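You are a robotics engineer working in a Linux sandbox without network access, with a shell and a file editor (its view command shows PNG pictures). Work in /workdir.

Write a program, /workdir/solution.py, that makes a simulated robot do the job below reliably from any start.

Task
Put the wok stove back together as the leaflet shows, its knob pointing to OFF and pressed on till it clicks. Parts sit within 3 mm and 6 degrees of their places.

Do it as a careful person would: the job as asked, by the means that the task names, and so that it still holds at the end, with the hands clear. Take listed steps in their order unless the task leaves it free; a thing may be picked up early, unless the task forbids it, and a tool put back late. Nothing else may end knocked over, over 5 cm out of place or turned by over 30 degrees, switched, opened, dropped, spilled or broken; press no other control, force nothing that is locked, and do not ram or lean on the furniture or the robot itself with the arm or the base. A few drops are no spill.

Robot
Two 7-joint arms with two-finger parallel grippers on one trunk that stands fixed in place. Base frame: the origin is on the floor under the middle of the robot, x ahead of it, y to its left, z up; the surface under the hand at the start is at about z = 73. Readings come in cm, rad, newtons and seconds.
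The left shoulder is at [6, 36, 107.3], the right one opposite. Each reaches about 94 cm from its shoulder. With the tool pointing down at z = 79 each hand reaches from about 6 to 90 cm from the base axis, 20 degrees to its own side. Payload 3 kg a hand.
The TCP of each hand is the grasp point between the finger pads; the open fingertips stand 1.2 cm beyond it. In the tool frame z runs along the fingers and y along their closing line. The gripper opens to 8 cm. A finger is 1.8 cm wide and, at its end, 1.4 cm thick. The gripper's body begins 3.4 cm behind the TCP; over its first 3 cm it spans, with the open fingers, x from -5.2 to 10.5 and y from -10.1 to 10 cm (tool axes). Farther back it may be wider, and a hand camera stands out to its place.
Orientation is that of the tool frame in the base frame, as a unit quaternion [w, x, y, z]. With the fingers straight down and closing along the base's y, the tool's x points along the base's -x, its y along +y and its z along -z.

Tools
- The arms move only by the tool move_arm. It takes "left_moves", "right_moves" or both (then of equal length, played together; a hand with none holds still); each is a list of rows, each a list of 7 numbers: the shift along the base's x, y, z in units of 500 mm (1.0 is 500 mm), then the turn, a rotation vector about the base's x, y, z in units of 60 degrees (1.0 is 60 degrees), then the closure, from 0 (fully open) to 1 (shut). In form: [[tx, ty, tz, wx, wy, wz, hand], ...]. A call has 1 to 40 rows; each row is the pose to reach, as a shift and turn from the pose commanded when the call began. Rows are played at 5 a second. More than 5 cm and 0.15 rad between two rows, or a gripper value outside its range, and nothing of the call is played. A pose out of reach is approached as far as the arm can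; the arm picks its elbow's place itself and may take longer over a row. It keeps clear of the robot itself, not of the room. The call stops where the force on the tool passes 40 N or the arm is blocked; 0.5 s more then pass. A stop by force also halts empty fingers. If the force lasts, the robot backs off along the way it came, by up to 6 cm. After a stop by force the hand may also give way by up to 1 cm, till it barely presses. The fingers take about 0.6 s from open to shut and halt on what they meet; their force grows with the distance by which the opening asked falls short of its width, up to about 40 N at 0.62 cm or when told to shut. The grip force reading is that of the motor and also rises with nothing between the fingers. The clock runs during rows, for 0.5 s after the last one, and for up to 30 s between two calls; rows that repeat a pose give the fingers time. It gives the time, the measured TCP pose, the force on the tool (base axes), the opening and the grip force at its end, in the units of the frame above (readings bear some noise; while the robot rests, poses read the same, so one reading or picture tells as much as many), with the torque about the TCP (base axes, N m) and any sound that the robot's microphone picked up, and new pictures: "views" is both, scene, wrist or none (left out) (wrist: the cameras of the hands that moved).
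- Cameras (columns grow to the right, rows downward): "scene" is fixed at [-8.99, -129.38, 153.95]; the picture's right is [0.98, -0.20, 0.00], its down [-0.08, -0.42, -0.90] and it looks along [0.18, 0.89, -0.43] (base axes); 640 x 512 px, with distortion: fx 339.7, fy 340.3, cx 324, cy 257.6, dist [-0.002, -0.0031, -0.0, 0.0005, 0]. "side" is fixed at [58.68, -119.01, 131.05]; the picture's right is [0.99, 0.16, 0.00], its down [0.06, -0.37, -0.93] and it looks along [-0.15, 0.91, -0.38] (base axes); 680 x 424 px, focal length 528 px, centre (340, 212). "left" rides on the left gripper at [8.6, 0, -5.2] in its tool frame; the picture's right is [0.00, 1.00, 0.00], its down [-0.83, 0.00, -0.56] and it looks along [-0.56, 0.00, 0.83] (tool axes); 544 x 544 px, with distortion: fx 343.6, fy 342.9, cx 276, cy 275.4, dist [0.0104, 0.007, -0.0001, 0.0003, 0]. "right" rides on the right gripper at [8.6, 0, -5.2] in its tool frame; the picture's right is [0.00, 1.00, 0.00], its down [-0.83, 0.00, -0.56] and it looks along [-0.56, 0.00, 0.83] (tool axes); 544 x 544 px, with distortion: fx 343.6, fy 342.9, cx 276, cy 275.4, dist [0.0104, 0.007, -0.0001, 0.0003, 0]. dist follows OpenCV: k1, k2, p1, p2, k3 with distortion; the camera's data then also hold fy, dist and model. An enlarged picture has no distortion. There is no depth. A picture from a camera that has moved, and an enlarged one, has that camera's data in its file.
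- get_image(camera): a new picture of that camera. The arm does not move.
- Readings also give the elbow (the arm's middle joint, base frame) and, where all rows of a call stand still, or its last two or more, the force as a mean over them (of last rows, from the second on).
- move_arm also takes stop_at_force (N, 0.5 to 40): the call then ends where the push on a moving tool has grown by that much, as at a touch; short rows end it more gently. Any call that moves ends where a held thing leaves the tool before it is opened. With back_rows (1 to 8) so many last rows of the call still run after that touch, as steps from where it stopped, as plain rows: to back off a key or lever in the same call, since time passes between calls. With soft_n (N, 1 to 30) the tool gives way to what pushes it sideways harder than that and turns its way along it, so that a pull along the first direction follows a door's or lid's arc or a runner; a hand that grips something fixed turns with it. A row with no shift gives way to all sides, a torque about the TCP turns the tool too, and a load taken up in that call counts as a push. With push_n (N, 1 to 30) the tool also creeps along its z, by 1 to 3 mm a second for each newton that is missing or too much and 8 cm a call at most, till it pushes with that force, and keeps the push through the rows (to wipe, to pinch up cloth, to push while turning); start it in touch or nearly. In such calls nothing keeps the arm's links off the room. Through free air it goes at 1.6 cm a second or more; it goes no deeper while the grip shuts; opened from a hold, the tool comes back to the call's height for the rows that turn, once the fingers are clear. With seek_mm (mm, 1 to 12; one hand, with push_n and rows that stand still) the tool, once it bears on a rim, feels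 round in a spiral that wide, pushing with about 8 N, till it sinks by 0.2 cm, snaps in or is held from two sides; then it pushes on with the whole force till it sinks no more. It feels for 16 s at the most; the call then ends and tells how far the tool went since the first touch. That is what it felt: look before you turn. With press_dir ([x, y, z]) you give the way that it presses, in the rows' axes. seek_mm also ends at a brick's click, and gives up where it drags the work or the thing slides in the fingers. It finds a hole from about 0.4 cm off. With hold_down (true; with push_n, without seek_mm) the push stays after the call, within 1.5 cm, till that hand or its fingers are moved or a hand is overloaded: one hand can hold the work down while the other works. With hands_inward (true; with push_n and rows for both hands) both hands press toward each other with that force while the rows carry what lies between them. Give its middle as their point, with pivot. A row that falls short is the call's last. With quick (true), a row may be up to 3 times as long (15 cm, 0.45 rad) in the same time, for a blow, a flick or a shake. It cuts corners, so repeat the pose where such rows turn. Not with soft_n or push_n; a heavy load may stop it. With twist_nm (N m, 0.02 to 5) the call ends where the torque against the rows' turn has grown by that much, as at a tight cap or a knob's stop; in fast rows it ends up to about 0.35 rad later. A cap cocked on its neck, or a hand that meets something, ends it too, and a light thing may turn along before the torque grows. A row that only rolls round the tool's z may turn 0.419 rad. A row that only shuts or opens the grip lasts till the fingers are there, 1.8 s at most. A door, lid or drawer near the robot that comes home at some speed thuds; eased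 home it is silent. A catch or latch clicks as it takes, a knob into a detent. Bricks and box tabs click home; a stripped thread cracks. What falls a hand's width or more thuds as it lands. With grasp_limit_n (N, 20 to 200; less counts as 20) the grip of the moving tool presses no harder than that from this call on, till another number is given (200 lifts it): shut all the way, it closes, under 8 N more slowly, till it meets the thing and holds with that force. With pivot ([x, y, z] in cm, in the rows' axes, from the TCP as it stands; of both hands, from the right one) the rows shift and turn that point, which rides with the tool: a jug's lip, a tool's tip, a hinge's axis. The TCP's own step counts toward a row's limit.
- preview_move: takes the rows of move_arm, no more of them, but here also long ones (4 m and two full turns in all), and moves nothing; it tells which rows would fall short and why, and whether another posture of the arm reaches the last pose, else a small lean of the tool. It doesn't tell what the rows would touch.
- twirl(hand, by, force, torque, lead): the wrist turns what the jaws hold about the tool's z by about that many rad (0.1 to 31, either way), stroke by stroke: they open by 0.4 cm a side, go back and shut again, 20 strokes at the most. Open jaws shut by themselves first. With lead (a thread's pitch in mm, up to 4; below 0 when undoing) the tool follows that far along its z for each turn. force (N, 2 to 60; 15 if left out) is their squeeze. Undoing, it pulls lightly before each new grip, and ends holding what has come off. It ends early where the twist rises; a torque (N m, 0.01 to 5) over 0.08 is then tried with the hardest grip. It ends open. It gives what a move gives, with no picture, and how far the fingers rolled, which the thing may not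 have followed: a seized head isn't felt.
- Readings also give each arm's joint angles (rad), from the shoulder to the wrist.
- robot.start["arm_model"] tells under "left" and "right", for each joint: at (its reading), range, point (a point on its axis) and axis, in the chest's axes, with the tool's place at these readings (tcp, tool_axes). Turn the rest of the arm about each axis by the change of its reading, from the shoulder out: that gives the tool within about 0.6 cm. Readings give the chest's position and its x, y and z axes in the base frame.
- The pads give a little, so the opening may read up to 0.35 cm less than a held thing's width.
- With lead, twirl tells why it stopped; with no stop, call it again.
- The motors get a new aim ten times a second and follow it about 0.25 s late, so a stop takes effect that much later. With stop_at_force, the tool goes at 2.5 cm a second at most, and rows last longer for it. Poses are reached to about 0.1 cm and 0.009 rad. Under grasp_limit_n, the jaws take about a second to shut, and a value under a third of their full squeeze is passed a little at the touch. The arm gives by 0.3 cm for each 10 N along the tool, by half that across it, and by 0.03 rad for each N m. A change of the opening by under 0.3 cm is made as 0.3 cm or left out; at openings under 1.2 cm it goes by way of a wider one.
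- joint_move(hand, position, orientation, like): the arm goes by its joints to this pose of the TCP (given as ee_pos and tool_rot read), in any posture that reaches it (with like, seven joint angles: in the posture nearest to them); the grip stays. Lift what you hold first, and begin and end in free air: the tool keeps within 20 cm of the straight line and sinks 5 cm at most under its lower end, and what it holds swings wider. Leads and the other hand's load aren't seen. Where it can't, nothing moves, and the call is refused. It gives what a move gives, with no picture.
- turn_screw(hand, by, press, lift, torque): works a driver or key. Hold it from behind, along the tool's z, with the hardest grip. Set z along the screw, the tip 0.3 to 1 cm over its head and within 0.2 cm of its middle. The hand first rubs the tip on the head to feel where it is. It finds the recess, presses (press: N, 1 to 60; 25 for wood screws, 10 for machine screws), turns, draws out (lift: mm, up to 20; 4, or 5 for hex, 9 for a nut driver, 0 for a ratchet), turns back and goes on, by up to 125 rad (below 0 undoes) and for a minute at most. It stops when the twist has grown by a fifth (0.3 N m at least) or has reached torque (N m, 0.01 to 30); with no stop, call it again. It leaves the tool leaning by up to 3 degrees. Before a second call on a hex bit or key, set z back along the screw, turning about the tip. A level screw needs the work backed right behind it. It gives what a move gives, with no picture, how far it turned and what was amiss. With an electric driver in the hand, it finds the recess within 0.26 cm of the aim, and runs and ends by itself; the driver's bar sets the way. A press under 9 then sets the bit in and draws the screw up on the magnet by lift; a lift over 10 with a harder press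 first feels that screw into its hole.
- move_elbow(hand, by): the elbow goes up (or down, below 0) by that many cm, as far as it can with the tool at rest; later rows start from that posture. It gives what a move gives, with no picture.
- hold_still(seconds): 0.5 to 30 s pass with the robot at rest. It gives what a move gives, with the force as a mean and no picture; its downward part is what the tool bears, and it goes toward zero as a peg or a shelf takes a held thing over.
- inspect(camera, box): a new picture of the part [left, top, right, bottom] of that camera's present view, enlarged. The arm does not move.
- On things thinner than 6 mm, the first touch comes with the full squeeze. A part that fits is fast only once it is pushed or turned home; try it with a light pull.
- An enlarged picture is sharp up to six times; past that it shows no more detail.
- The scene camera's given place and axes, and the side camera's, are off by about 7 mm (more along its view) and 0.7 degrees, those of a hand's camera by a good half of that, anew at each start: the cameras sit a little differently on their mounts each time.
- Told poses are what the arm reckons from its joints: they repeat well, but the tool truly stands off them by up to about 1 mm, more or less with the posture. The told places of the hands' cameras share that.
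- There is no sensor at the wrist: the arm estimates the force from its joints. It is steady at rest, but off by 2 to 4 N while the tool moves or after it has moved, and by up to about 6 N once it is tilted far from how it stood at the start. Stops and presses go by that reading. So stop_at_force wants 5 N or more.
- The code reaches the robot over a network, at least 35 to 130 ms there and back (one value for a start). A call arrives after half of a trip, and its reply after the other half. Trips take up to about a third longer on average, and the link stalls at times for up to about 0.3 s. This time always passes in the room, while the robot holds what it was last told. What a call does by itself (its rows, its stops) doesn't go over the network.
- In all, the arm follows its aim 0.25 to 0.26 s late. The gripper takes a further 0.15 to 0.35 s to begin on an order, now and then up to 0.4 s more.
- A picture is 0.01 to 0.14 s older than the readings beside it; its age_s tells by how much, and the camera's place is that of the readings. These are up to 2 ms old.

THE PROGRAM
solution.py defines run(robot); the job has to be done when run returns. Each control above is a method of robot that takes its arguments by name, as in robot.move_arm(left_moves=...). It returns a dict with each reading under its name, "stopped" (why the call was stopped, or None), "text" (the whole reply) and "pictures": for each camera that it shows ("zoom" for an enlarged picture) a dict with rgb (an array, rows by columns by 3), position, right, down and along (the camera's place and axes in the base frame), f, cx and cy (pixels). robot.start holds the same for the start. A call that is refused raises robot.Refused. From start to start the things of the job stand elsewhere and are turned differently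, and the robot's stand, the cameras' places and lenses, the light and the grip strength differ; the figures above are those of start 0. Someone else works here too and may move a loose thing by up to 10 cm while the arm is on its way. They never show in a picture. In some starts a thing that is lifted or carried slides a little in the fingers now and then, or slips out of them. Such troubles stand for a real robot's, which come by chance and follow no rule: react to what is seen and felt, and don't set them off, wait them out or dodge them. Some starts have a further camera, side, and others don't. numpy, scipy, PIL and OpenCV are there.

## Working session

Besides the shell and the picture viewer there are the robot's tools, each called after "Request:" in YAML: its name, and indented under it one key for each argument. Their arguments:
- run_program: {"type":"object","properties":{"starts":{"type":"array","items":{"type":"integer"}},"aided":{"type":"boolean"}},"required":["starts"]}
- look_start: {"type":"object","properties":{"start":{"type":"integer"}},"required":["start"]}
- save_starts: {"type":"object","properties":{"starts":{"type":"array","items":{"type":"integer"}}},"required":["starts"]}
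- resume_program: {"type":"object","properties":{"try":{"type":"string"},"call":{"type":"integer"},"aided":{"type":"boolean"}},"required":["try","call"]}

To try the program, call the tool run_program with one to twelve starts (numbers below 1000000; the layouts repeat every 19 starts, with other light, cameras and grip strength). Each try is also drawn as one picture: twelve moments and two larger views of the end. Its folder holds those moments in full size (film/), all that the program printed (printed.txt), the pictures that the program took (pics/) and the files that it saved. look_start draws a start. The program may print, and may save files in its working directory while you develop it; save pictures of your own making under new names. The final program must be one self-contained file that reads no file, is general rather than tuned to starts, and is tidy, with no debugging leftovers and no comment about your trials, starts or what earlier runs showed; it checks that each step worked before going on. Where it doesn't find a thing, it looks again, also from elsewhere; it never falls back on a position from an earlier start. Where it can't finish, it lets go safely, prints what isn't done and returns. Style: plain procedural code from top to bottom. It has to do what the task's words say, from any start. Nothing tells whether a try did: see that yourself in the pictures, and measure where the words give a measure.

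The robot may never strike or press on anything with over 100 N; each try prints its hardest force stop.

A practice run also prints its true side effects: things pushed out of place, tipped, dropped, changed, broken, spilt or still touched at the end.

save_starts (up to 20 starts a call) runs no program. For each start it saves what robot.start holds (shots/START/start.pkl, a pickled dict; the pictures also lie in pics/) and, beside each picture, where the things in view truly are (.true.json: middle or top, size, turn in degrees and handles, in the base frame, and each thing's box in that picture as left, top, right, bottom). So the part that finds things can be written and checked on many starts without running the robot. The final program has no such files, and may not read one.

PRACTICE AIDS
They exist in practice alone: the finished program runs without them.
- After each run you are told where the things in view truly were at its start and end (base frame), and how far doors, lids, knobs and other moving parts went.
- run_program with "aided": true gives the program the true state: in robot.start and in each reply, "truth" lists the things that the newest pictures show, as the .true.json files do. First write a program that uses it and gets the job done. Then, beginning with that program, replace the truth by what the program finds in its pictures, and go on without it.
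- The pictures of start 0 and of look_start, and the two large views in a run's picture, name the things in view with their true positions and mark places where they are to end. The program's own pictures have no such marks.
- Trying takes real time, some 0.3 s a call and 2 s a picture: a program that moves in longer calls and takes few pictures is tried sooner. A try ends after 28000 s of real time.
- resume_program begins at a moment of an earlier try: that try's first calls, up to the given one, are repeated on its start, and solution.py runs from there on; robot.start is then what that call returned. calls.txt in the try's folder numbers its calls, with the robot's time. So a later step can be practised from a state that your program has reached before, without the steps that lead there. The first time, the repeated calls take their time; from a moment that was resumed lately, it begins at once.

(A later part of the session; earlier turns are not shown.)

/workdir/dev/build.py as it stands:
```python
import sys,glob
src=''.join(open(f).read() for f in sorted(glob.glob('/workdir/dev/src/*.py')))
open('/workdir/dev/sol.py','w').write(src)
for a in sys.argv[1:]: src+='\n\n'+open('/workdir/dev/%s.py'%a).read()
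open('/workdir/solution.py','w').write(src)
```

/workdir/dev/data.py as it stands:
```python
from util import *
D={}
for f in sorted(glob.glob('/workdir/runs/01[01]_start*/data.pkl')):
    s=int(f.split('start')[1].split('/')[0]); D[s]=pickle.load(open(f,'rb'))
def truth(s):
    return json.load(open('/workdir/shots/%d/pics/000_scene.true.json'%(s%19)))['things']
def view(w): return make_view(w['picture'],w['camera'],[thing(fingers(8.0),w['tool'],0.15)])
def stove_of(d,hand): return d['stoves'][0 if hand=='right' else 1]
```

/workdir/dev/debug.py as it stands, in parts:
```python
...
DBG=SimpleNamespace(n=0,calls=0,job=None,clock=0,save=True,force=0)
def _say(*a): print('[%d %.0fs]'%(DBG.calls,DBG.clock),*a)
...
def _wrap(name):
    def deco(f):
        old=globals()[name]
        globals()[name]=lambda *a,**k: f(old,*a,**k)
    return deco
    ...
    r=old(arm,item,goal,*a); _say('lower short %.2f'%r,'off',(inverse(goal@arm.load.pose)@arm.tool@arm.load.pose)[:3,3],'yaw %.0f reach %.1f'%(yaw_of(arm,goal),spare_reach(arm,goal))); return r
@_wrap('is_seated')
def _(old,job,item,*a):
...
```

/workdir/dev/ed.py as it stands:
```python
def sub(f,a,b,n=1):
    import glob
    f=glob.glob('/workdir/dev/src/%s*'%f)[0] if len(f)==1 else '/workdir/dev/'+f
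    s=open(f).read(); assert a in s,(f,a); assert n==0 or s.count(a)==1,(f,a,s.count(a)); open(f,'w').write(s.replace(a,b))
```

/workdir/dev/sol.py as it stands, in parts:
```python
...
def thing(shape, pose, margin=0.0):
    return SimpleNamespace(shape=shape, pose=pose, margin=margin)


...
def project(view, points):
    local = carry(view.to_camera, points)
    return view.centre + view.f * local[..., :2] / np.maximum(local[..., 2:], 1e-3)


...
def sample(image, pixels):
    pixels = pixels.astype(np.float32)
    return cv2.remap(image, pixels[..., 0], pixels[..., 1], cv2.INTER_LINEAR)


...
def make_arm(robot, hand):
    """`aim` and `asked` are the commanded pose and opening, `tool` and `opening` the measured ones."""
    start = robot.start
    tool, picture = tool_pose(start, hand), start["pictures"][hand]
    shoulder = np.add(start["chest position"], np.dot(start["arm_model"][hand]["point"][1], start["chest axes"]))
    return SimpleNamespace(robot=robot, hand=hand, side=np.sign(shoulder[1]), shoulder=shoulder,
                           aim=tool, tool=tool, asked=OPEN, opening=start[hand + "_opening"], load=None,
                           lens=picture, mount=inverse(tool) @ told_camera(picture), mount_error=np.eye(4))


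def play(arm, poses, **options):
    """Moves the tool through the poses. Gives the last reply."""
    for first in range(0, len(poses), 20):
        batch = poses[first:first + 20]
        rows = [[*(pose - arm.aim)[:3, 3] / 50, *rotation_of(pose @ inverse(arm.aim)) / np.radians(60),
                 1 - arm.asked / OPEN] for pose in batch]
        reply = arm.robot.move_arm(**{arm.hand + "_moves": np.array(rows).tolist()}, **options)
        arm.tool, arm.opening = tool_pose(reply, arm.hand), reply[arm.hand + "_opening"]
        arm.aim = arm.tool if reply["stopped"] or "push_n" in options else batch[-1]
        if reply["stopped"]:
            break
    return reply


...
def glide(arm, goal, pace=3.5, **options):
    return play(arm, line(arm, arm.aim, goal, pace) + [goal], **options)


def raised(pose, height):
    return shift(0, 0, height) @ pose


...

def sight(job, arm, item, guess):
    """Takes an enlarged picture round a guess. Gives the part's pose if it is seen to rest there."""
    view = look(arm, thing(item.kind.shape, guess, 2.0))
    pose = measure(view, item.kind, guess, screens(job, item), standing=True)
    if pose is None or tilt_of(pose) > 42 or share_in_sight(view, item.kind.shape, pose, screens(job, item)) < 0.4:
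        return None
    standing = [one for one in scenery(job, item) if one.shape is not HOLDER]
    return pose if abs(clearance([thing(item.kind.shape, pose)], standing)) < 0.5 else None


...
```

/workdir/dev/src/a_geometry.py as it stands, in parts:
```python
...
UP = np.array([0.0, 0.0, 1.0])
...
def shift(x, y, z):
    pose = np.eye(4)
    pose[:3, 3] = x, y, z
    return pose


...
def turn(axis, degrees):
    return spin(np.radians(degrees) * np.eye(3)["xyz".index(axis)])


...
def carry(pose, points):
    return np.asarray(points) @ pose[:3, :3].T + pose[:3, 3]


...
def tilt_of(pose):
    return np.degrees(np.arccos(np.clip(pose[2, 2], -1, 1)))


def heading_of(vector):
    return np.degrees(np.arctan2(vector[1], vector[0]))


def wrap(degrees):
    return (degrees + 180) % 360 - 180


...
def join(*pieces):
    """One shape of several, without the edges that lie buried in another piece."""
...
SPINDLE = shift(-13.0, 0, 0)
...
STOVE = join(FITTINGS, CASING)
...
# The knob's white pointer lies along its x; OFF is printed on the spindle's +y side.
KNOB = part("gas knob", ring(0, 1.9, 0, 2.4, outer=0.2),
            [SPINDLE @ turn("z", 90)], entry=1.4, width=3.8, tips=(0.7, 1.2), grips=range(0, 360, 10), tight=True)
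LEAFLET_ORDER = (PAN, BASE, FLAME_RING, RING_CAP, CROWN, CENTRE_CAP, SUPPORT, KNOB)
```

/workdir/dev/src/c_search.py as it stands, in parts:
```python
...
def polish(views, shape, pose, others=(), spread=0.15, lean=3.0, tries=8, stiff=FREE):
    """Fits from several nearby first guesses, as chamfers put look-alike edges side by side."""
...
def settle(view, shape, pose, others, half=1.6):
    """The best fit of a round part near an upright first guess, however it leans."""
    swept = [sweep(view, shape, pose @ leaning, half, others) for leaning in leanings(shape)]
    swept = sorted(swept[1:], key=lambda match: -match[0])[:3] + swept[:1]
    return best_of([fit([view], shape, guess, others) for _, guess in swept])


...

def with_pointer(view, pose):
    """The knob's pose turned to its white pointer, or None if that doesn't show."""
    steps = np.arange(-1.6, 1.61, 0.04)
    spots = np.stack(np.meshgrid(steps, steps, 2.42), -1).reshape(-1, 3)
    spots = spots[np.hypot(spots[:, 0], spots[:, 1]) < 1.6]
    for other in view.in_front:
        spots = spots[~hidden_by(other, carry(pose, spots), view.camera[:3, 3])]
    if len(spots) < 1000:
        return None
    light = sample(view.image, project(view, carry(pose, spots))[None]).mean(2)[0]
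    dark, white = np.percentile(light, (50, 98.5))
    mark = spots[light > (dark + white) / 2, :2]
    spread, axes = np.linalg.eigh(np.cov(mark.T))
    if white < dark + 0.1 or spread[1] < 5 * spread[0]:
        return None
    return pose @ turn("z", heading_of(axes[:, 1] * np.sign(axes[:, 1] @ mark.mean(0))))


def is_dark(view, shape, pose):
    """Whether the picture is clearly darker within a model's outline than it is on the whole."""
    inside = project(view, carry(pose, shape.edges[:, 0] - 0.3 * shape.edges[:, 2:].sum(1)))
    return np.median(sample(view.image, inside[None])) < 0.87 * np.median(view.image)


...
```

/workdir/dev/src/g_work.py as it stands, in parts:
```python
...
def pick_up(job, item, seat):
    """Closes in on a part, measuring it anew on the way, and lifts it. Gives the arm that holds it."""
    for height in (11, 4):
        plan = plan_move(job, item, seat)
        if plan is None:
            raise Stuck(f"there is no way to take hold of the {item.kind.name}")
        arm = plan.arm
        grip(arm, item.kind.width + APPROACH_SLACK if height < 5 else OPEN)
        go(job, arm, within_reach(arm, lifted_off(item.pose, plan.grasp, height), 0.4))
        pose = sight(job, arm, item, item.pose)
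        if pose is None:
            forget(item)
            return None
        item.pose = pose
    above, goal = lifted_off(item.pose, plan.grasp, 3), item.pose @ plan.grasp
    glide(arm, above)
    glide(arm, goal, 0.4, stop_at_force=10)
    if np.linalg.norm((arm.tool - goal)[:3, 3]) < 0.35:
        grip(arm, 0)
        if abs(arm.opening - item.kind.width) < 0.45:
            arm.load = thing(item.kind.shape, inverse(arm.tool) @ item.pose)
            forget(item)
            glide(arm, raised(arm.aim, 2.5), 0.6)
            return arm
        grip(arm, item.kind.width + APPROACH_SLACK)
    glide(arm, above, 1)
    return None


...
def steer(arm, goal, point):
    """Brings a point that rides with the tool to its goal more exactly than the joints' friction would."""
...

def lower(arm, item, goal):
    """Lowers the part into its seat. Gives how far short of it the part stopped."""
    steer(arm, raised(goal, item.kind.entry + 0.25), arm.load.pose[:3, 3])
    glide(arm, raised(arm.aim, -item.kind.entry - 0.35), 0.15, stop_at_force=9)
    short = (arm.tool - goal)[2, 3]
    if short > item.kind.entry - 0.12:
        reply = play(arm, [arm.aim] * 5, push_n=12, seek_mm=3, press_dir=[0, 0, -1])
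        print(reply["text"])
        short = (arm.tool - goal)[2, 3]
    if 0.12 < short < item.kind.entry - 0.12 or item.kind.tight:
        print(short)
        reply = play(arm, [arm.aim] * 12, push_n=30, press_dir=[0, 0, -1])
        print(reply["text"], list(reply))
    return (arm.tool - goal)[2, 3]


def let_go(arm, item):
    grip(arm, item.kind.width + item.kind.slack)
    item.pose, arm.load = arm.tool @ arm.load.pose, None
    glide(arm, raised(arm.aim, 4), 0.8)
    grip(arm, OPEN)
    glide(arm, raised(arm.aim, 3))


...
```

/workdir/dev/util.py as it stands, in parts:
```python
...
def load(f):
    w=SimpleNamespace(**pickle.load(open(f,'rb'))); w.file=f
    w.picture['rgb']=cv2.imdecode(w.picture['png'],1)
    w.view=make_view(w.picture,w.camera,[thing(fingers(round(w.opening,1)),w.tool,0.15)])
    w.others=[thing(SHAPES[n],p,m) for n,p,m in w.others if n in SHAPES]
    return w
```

View /tmp/a.png

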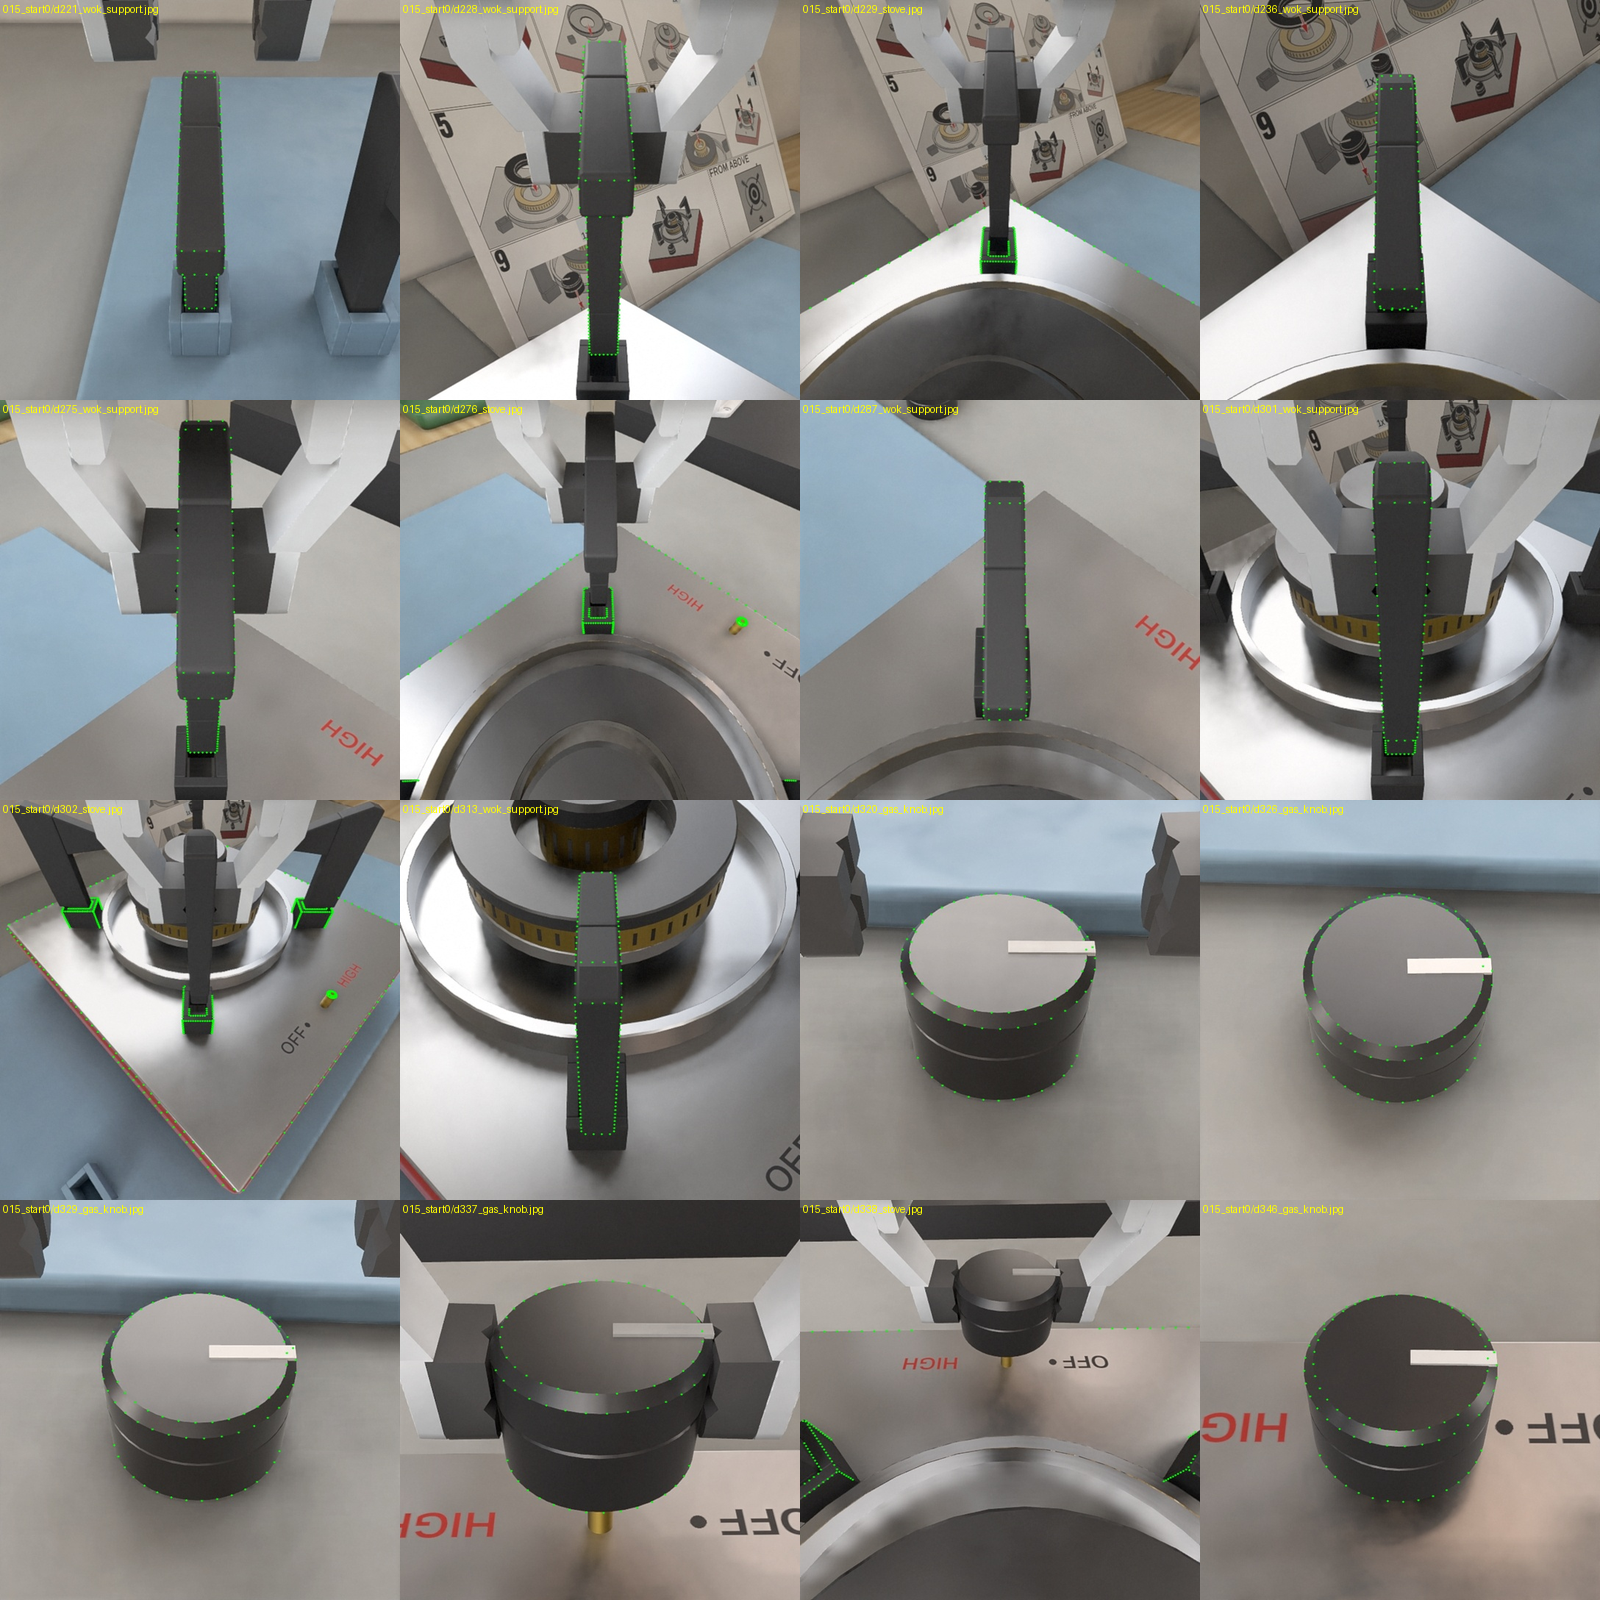

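```bash
cd /workdir/dev; python3 - <<'E'
from ed import sub
s=open('src/c_search.py').read()
a=s.index('def with_pointer'); b=s.index('def is_dark')
s=s[:a]+'''def with_pointer(view, pose):
    """The knob's pose turned to its white pointer, or None if no such bright stripe shows."""
    headings = np.arange(0, 360, 0.5)
    radii, sides = np.meshgrid(np.arange(0.5, 1.6, 0.1), np.arange(-0.3, 0.31, 0.025))
    stripe = np.stack([radii, sides, np.full_like(radii, 2.42)], -1).reshape(-1, 3)
    light = sample(view.image, np.array([project(view, carry(pose @ turn("z", h), stripe)) for h in headings]))
    light = light.mean(2).reshape(len(headings), *radii.shape)
    beside = np.maximum(light[:, :5].mean(1), light[:, -5:].mean(1))
    contrast = np.median(light[:, 5:-5].mean(1) - beside, axis=1)
    if contrast.max() < 0.04:
        return None
    return pose @ turn("z", headings[contrast.argmax()])


'''+s[b:]
open('src/c_search.py','w').write(s)
E
cd ..; python3 dev/build.py debug; cd dev; cat > t11.py <<'E'
from data import *
import inspect
src=inspect.getsource(with_pointer).replace('    if contrast.max()','    print("  contrast %.3f"%contrast.max(),end=" ")\n    if contrast.max()'); exec(src)
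for f in sorted(glob.glob('/workdir/runs/015*/v3*knob*.pkl')):
    w=load(f); P=with_pointer(w.view,w.pose); print(f[-20:],w.score,None if P is None else heading_of(P[:3,0]))
for s,d in D.items():
    for w in d['views']:
        if w['kind']!='gas knob': continue
        v=view(w); S=stove_of(d,w['hand']); c=np.array(w['truth']['centre']); others=[thing(STOVE,S)]
        P,sc=polish([v],KNOB.shape,settle(v,KNOB.shape,shift(c[0],c[1],c[2]-1.2),others)[0],others)
        P=with_pointer(v,P); print(s,round(sc,2),round(tilt_of(P)),round(wrap(heading_of(P[:3,0])-w['truth']['yaw']-180),1))
E
OMP_NUM_THREADS=1 python3 t11.py
```

```text
  contrast 0.242 t0/v317_gas_knob.pkl 0.93 -84.83382359114532
  contrast 0.117 t0/v320_gas_knob.pkl 0.89 -83.76756484609692
  contrast 0.268 t0/v326_gas_knob.pkl 0.94 -85.5418360242426
  contrast 0.158 t0/v329_gas_knob.pkl 0.87 -85.47096219058321
  contrast 0.109 t0/v337_gas_knob.pkl 0.86 91.42351665807666
  contrast 0.425 t0/v346_gas_knob.pkl 0.85 90.60950758277774
  contrast 0.003 t0/v350_gas_knob.pkl 0.51 None
  contrast 0.003 t0/v351_gas_knob.pkl 0.54 None
  contrast 0.000 t0/v352_gas_knob.pkl 0.15 None
  contrast 0.002 t0/v359_gas_knob.pkl 0.79 None
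  contrast 0.050 t0/v360_gas_knob.pkl 0.5 -1.818981636081045
  contrast 0.037 t0/v364_gas_knob.pkl 0.52 None
  contrast 0.075 t0/v365_gas_knob.pkl 0.41 58.65435482337732
  contrast 0.032 t0/v366_gas_knob.pkl 0.45 None
  contrast 0.001 t0/v367_gas_knob.pkl 0.29 None
  contrast 0.003 t0/v372_gas_knob.pkl 0.35 None
  contrast 0.006 t0/v373_gas_knob.pkl 0.26 None
  contrast 0.002 t0/v381_gas_knob.pkl 0.28 None
  contrast 0.002 t0/v388_gas_knob.pkl 0.47 None
  contrast 0.017 t0/v392_gas_knob.pkl 0.35 None
  contrast 0.000 t0/v393_gas_knob.pkl 0.31 None
  contrast 0.485 19 0.75 0 -0.5
  contrast 0.497 20 0.9 0 0.2
  contrast 0.445 21 0.91 0 0.2
  contrast 0.405 22 0.91 0 0.4
  contrast 0.445 23 0.95 0 0.3
  contrast 0.366 24 0.95 0 0.5
  contrast 0.485 25 0.86 21 0.4
  contrast 0.455 26 0.91 0 0.7
  contrast 0.477 27 0.87 0 -0.5
  contrast 0.347 28 0.92 0 0.7
  contrast 0.435 29 0.85 26 0.3
  contrast 0.464 30 0.79 0 -0.1
  contrast 0.422 31 0.78 0 -0.3
  contrast 0.357 32 0.93 0 0.9
  contrast 0.466 33 0.74 0 -0.5
  contrast 0.427 34 0.86 1 -0.3
  contrast 0.396 35 0.95 0 0.9
  contrast 0.432 36 0.7 0 0.7
  contrast 0.440 37 0.92 0 -0.9
```

```bash
cd /workdir/dev; python3 - <<'E'
from ed import sub
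s=open('src/c_search.py').read()
a=s.index('def with_pointer'); b=s.index('def is_dark')
s=s[:a]+'''def with_pointer(view, pose):
    """The knob's pose turned to its white pointer, or None if no such bright stripe shows."""
    headings, radii, sides = np.arange(0, 360, 2), np.arange(0.4, 1.65, 0.05), np.arange(-0.36, 0.37, 0.02)
    stripe = np.stack(np.meshgrid(radii, sides, 2.44), -1).reshape(-1, 3)
    pixels = np.array([project(view, carry(pose @ turn("z", heading), stripe)) for heading in headings])
    light = sample(view.image, pixels).mean(2).reshape(len(headings), len(sides), len(radii))
    light -= np.maximum(light[:, :6].mean(1), light[:, -6:].mean(1))[:, None]
    contrast = np.median(light[:, 8:-8].mean(1), axis=1)
    if contrast.max() < 0.04:
        return None
    best = light[contrast.argmax()]
    weights = (best / best.max(0).clip(0.01)).clip(0.3, 0.7) - 0.299
    slope = np.polyfit(radii, sides @ weights / weights.sum(0), 1)[0]
    return pose @ turn("z", headings[contrast.argmax()] + np.degrees(slope))


'''+s[b:]
open('src/c_search.py','w').write(s)
E
cd ..; python3 dev/build.py debug; cd dev; OMP_NUM_THREADS=1 python3 t11.py | grep -v None
```

```text
  contrast 0.216 t0/v317_gas_knob.pkl 0.93 -86.89547034677028
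  contrast 0.106 t0/v320_gas_knob.pkl 0.89 -86.92248815782311
  contrast 0.237 t0/v326_gas_knob.pkl 0.94 -86.9672537570552
  contrast 0.139 t0/v329_gas_knob.pkl 0.87 -86.72561523815432
  contrast 0.102 t0/v337_gas_knob.pkl 0.86 88.34214855896704
  contrast 0.413 t0/v346_gas_knob.pkl 0.85 89.34260545816976
  contrast 0.055 t0/v360_gas_knob.pkl 0.5 3.7683566475792754
  contrast 0.065 t0/v365_gas_knob.pkl 0.41 -14.566303149901028
  contrast 0.457 19 0.75 0 -0.3
  contrast 0.473 20 0.9 0 -0.0
  contrast 0.409 21 0.91 0 -0.2
  contrast 0.392 22 0.91 0 0.2
  contrast 0.411 23 0.95 0 0.4
  contrast 0.336 24 0.95 0 -0.5
  contrast 0.441 25 0.86 21 0.4
  contrast 0.416 26 0.91 0 0.2
  contrast 0.451 27 0.87 0 0.0
  contrast 0.309 28 0.92 0 0.2
  contrast 0.413 29 0.85 26 0.2
  contrast 0.424 30 0.79 0 0.0
  contrast 0.391 31 0.78 0 -0.3
  contrast 0.324 32 0.93 0 0.3
  contrast 0.420 33 0.74 0 -0.7
  contrast 0.388 34 0.86 1 -0.1
  contrast 0.362 35 0.95 0 0.4
  contrast 0.407 36 0.7 0 0.5
  contrast 0.407 37 0.92 0 -0.5
```

```bash
cd /workdir/dev; python3 - <<'E'
from ed import sub
s=open('src/g_work.py').read()
a=s.index('def lower'); b=s.index('def let_go')
s=s[:a]+'''def press(arm, goal):
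    """Pushes down ever harder, keeping the tool over its goal, till something snaps in or the push is firm."""
    for _ in range(14):
        aside = ((goal - arm.tool)[:3, 3] + 0.01 * arm.force) * [1, 1, 0]
        reply = play(arm, [shift(*0.6 * aside - 0.15 * UP) @ arm.aim] * 2)
        if reply["stopped"] or arm.snapped or arm.force[2] > 30 or (goal - arm.tool)[2, 3] > 0.35:
            break
    glide(arm, raised(goal, (arm.tool - goal)[2, 3]))


def lower(arm, item, goal):
    """Lowers the part into its seat. Gives how far short of it the part stopped."""
    kind, foot = item.kind, arm.load.pose[:3, 3]
    arm.snapped = False
    steer(arm, raised(goal, kind.entry + 0.25), foot)
    glide(arm, raised(arm.aim, -kind.entry - 0.35), 0.15, stop_at_force=10)
    if (arm.tool - goal)[2, 3] > kind.entry - 0.12:
        reply = play(arm, [arm.aim] * 5, push_n=12, seek_mm=3, press_dir=[0, 0, -1])
        print(reply["text"][-300:])
    short = (arm.tool - goal)[2, 3]
    if short < kind.entry - 0.12 and (short > 0.12 or kind.tight):
        press(arm, goal)
    return (arm.tool - goal)[2, 3]


'''+s[b:]
open('src/g_work.py','w').write(s)
sub('g','stop_at_force=10)\n    if np.linalg','stop_at_force=14)\n    if np.linalg')
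sub('g','pose = sight(job, arm, item, item.pose)\n                if pose is None:','pose = sight(job, arm, item, item.pose, False)\n                if pose is None:')
sub('e','def sight(job, arm, item, guess):','def sight(job, arm, item, guess, resting=True):')
sub('e','return pose if abs(','return pose if not resting or abs(')
sub('a','[SPINDLE @ turn("z", 90)], entry=1.4','[SPINDLE @ shift(0, 0, 0.1) @ turn("z", 90)], entry=1.3')
sub('d','''        arm.aim = arm.tool if''','''        arm.force = np.array(reply[arm.hand + "_force"])
        arm.snapped |= any(sound in str(reply.get("heard")) for sound in ("snap", "click"))
        arm.aim = arm.tool if''')
sub('d','''load=None,
                           lens''','''load=None,
                           force=np.zeros(3), snapped=False,
                           lens''')
sub('debug.py','''@_wrap('is_seated')''','''@_wrap('press')
def _(old,arm,goal,*a):
    DBG.trace=[]; r=old(arm,goal,*a); _say('press',' '.join('%s%s'%((t-goal)[:3,3],f) for t,f in DBG.trace[-3:]),len(DBG.trace)); return r
DBG.trace=[]
@_wrap('play')
def _(old,arm,*a,**k):
    r=old(arm,*a,**k); DBG.trace.append((arm.tool,arm.force)); return r
@_wrap('is_seated')''')
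E
cd ..; python3 dev/build.py debug
```

```text
(no output)
```

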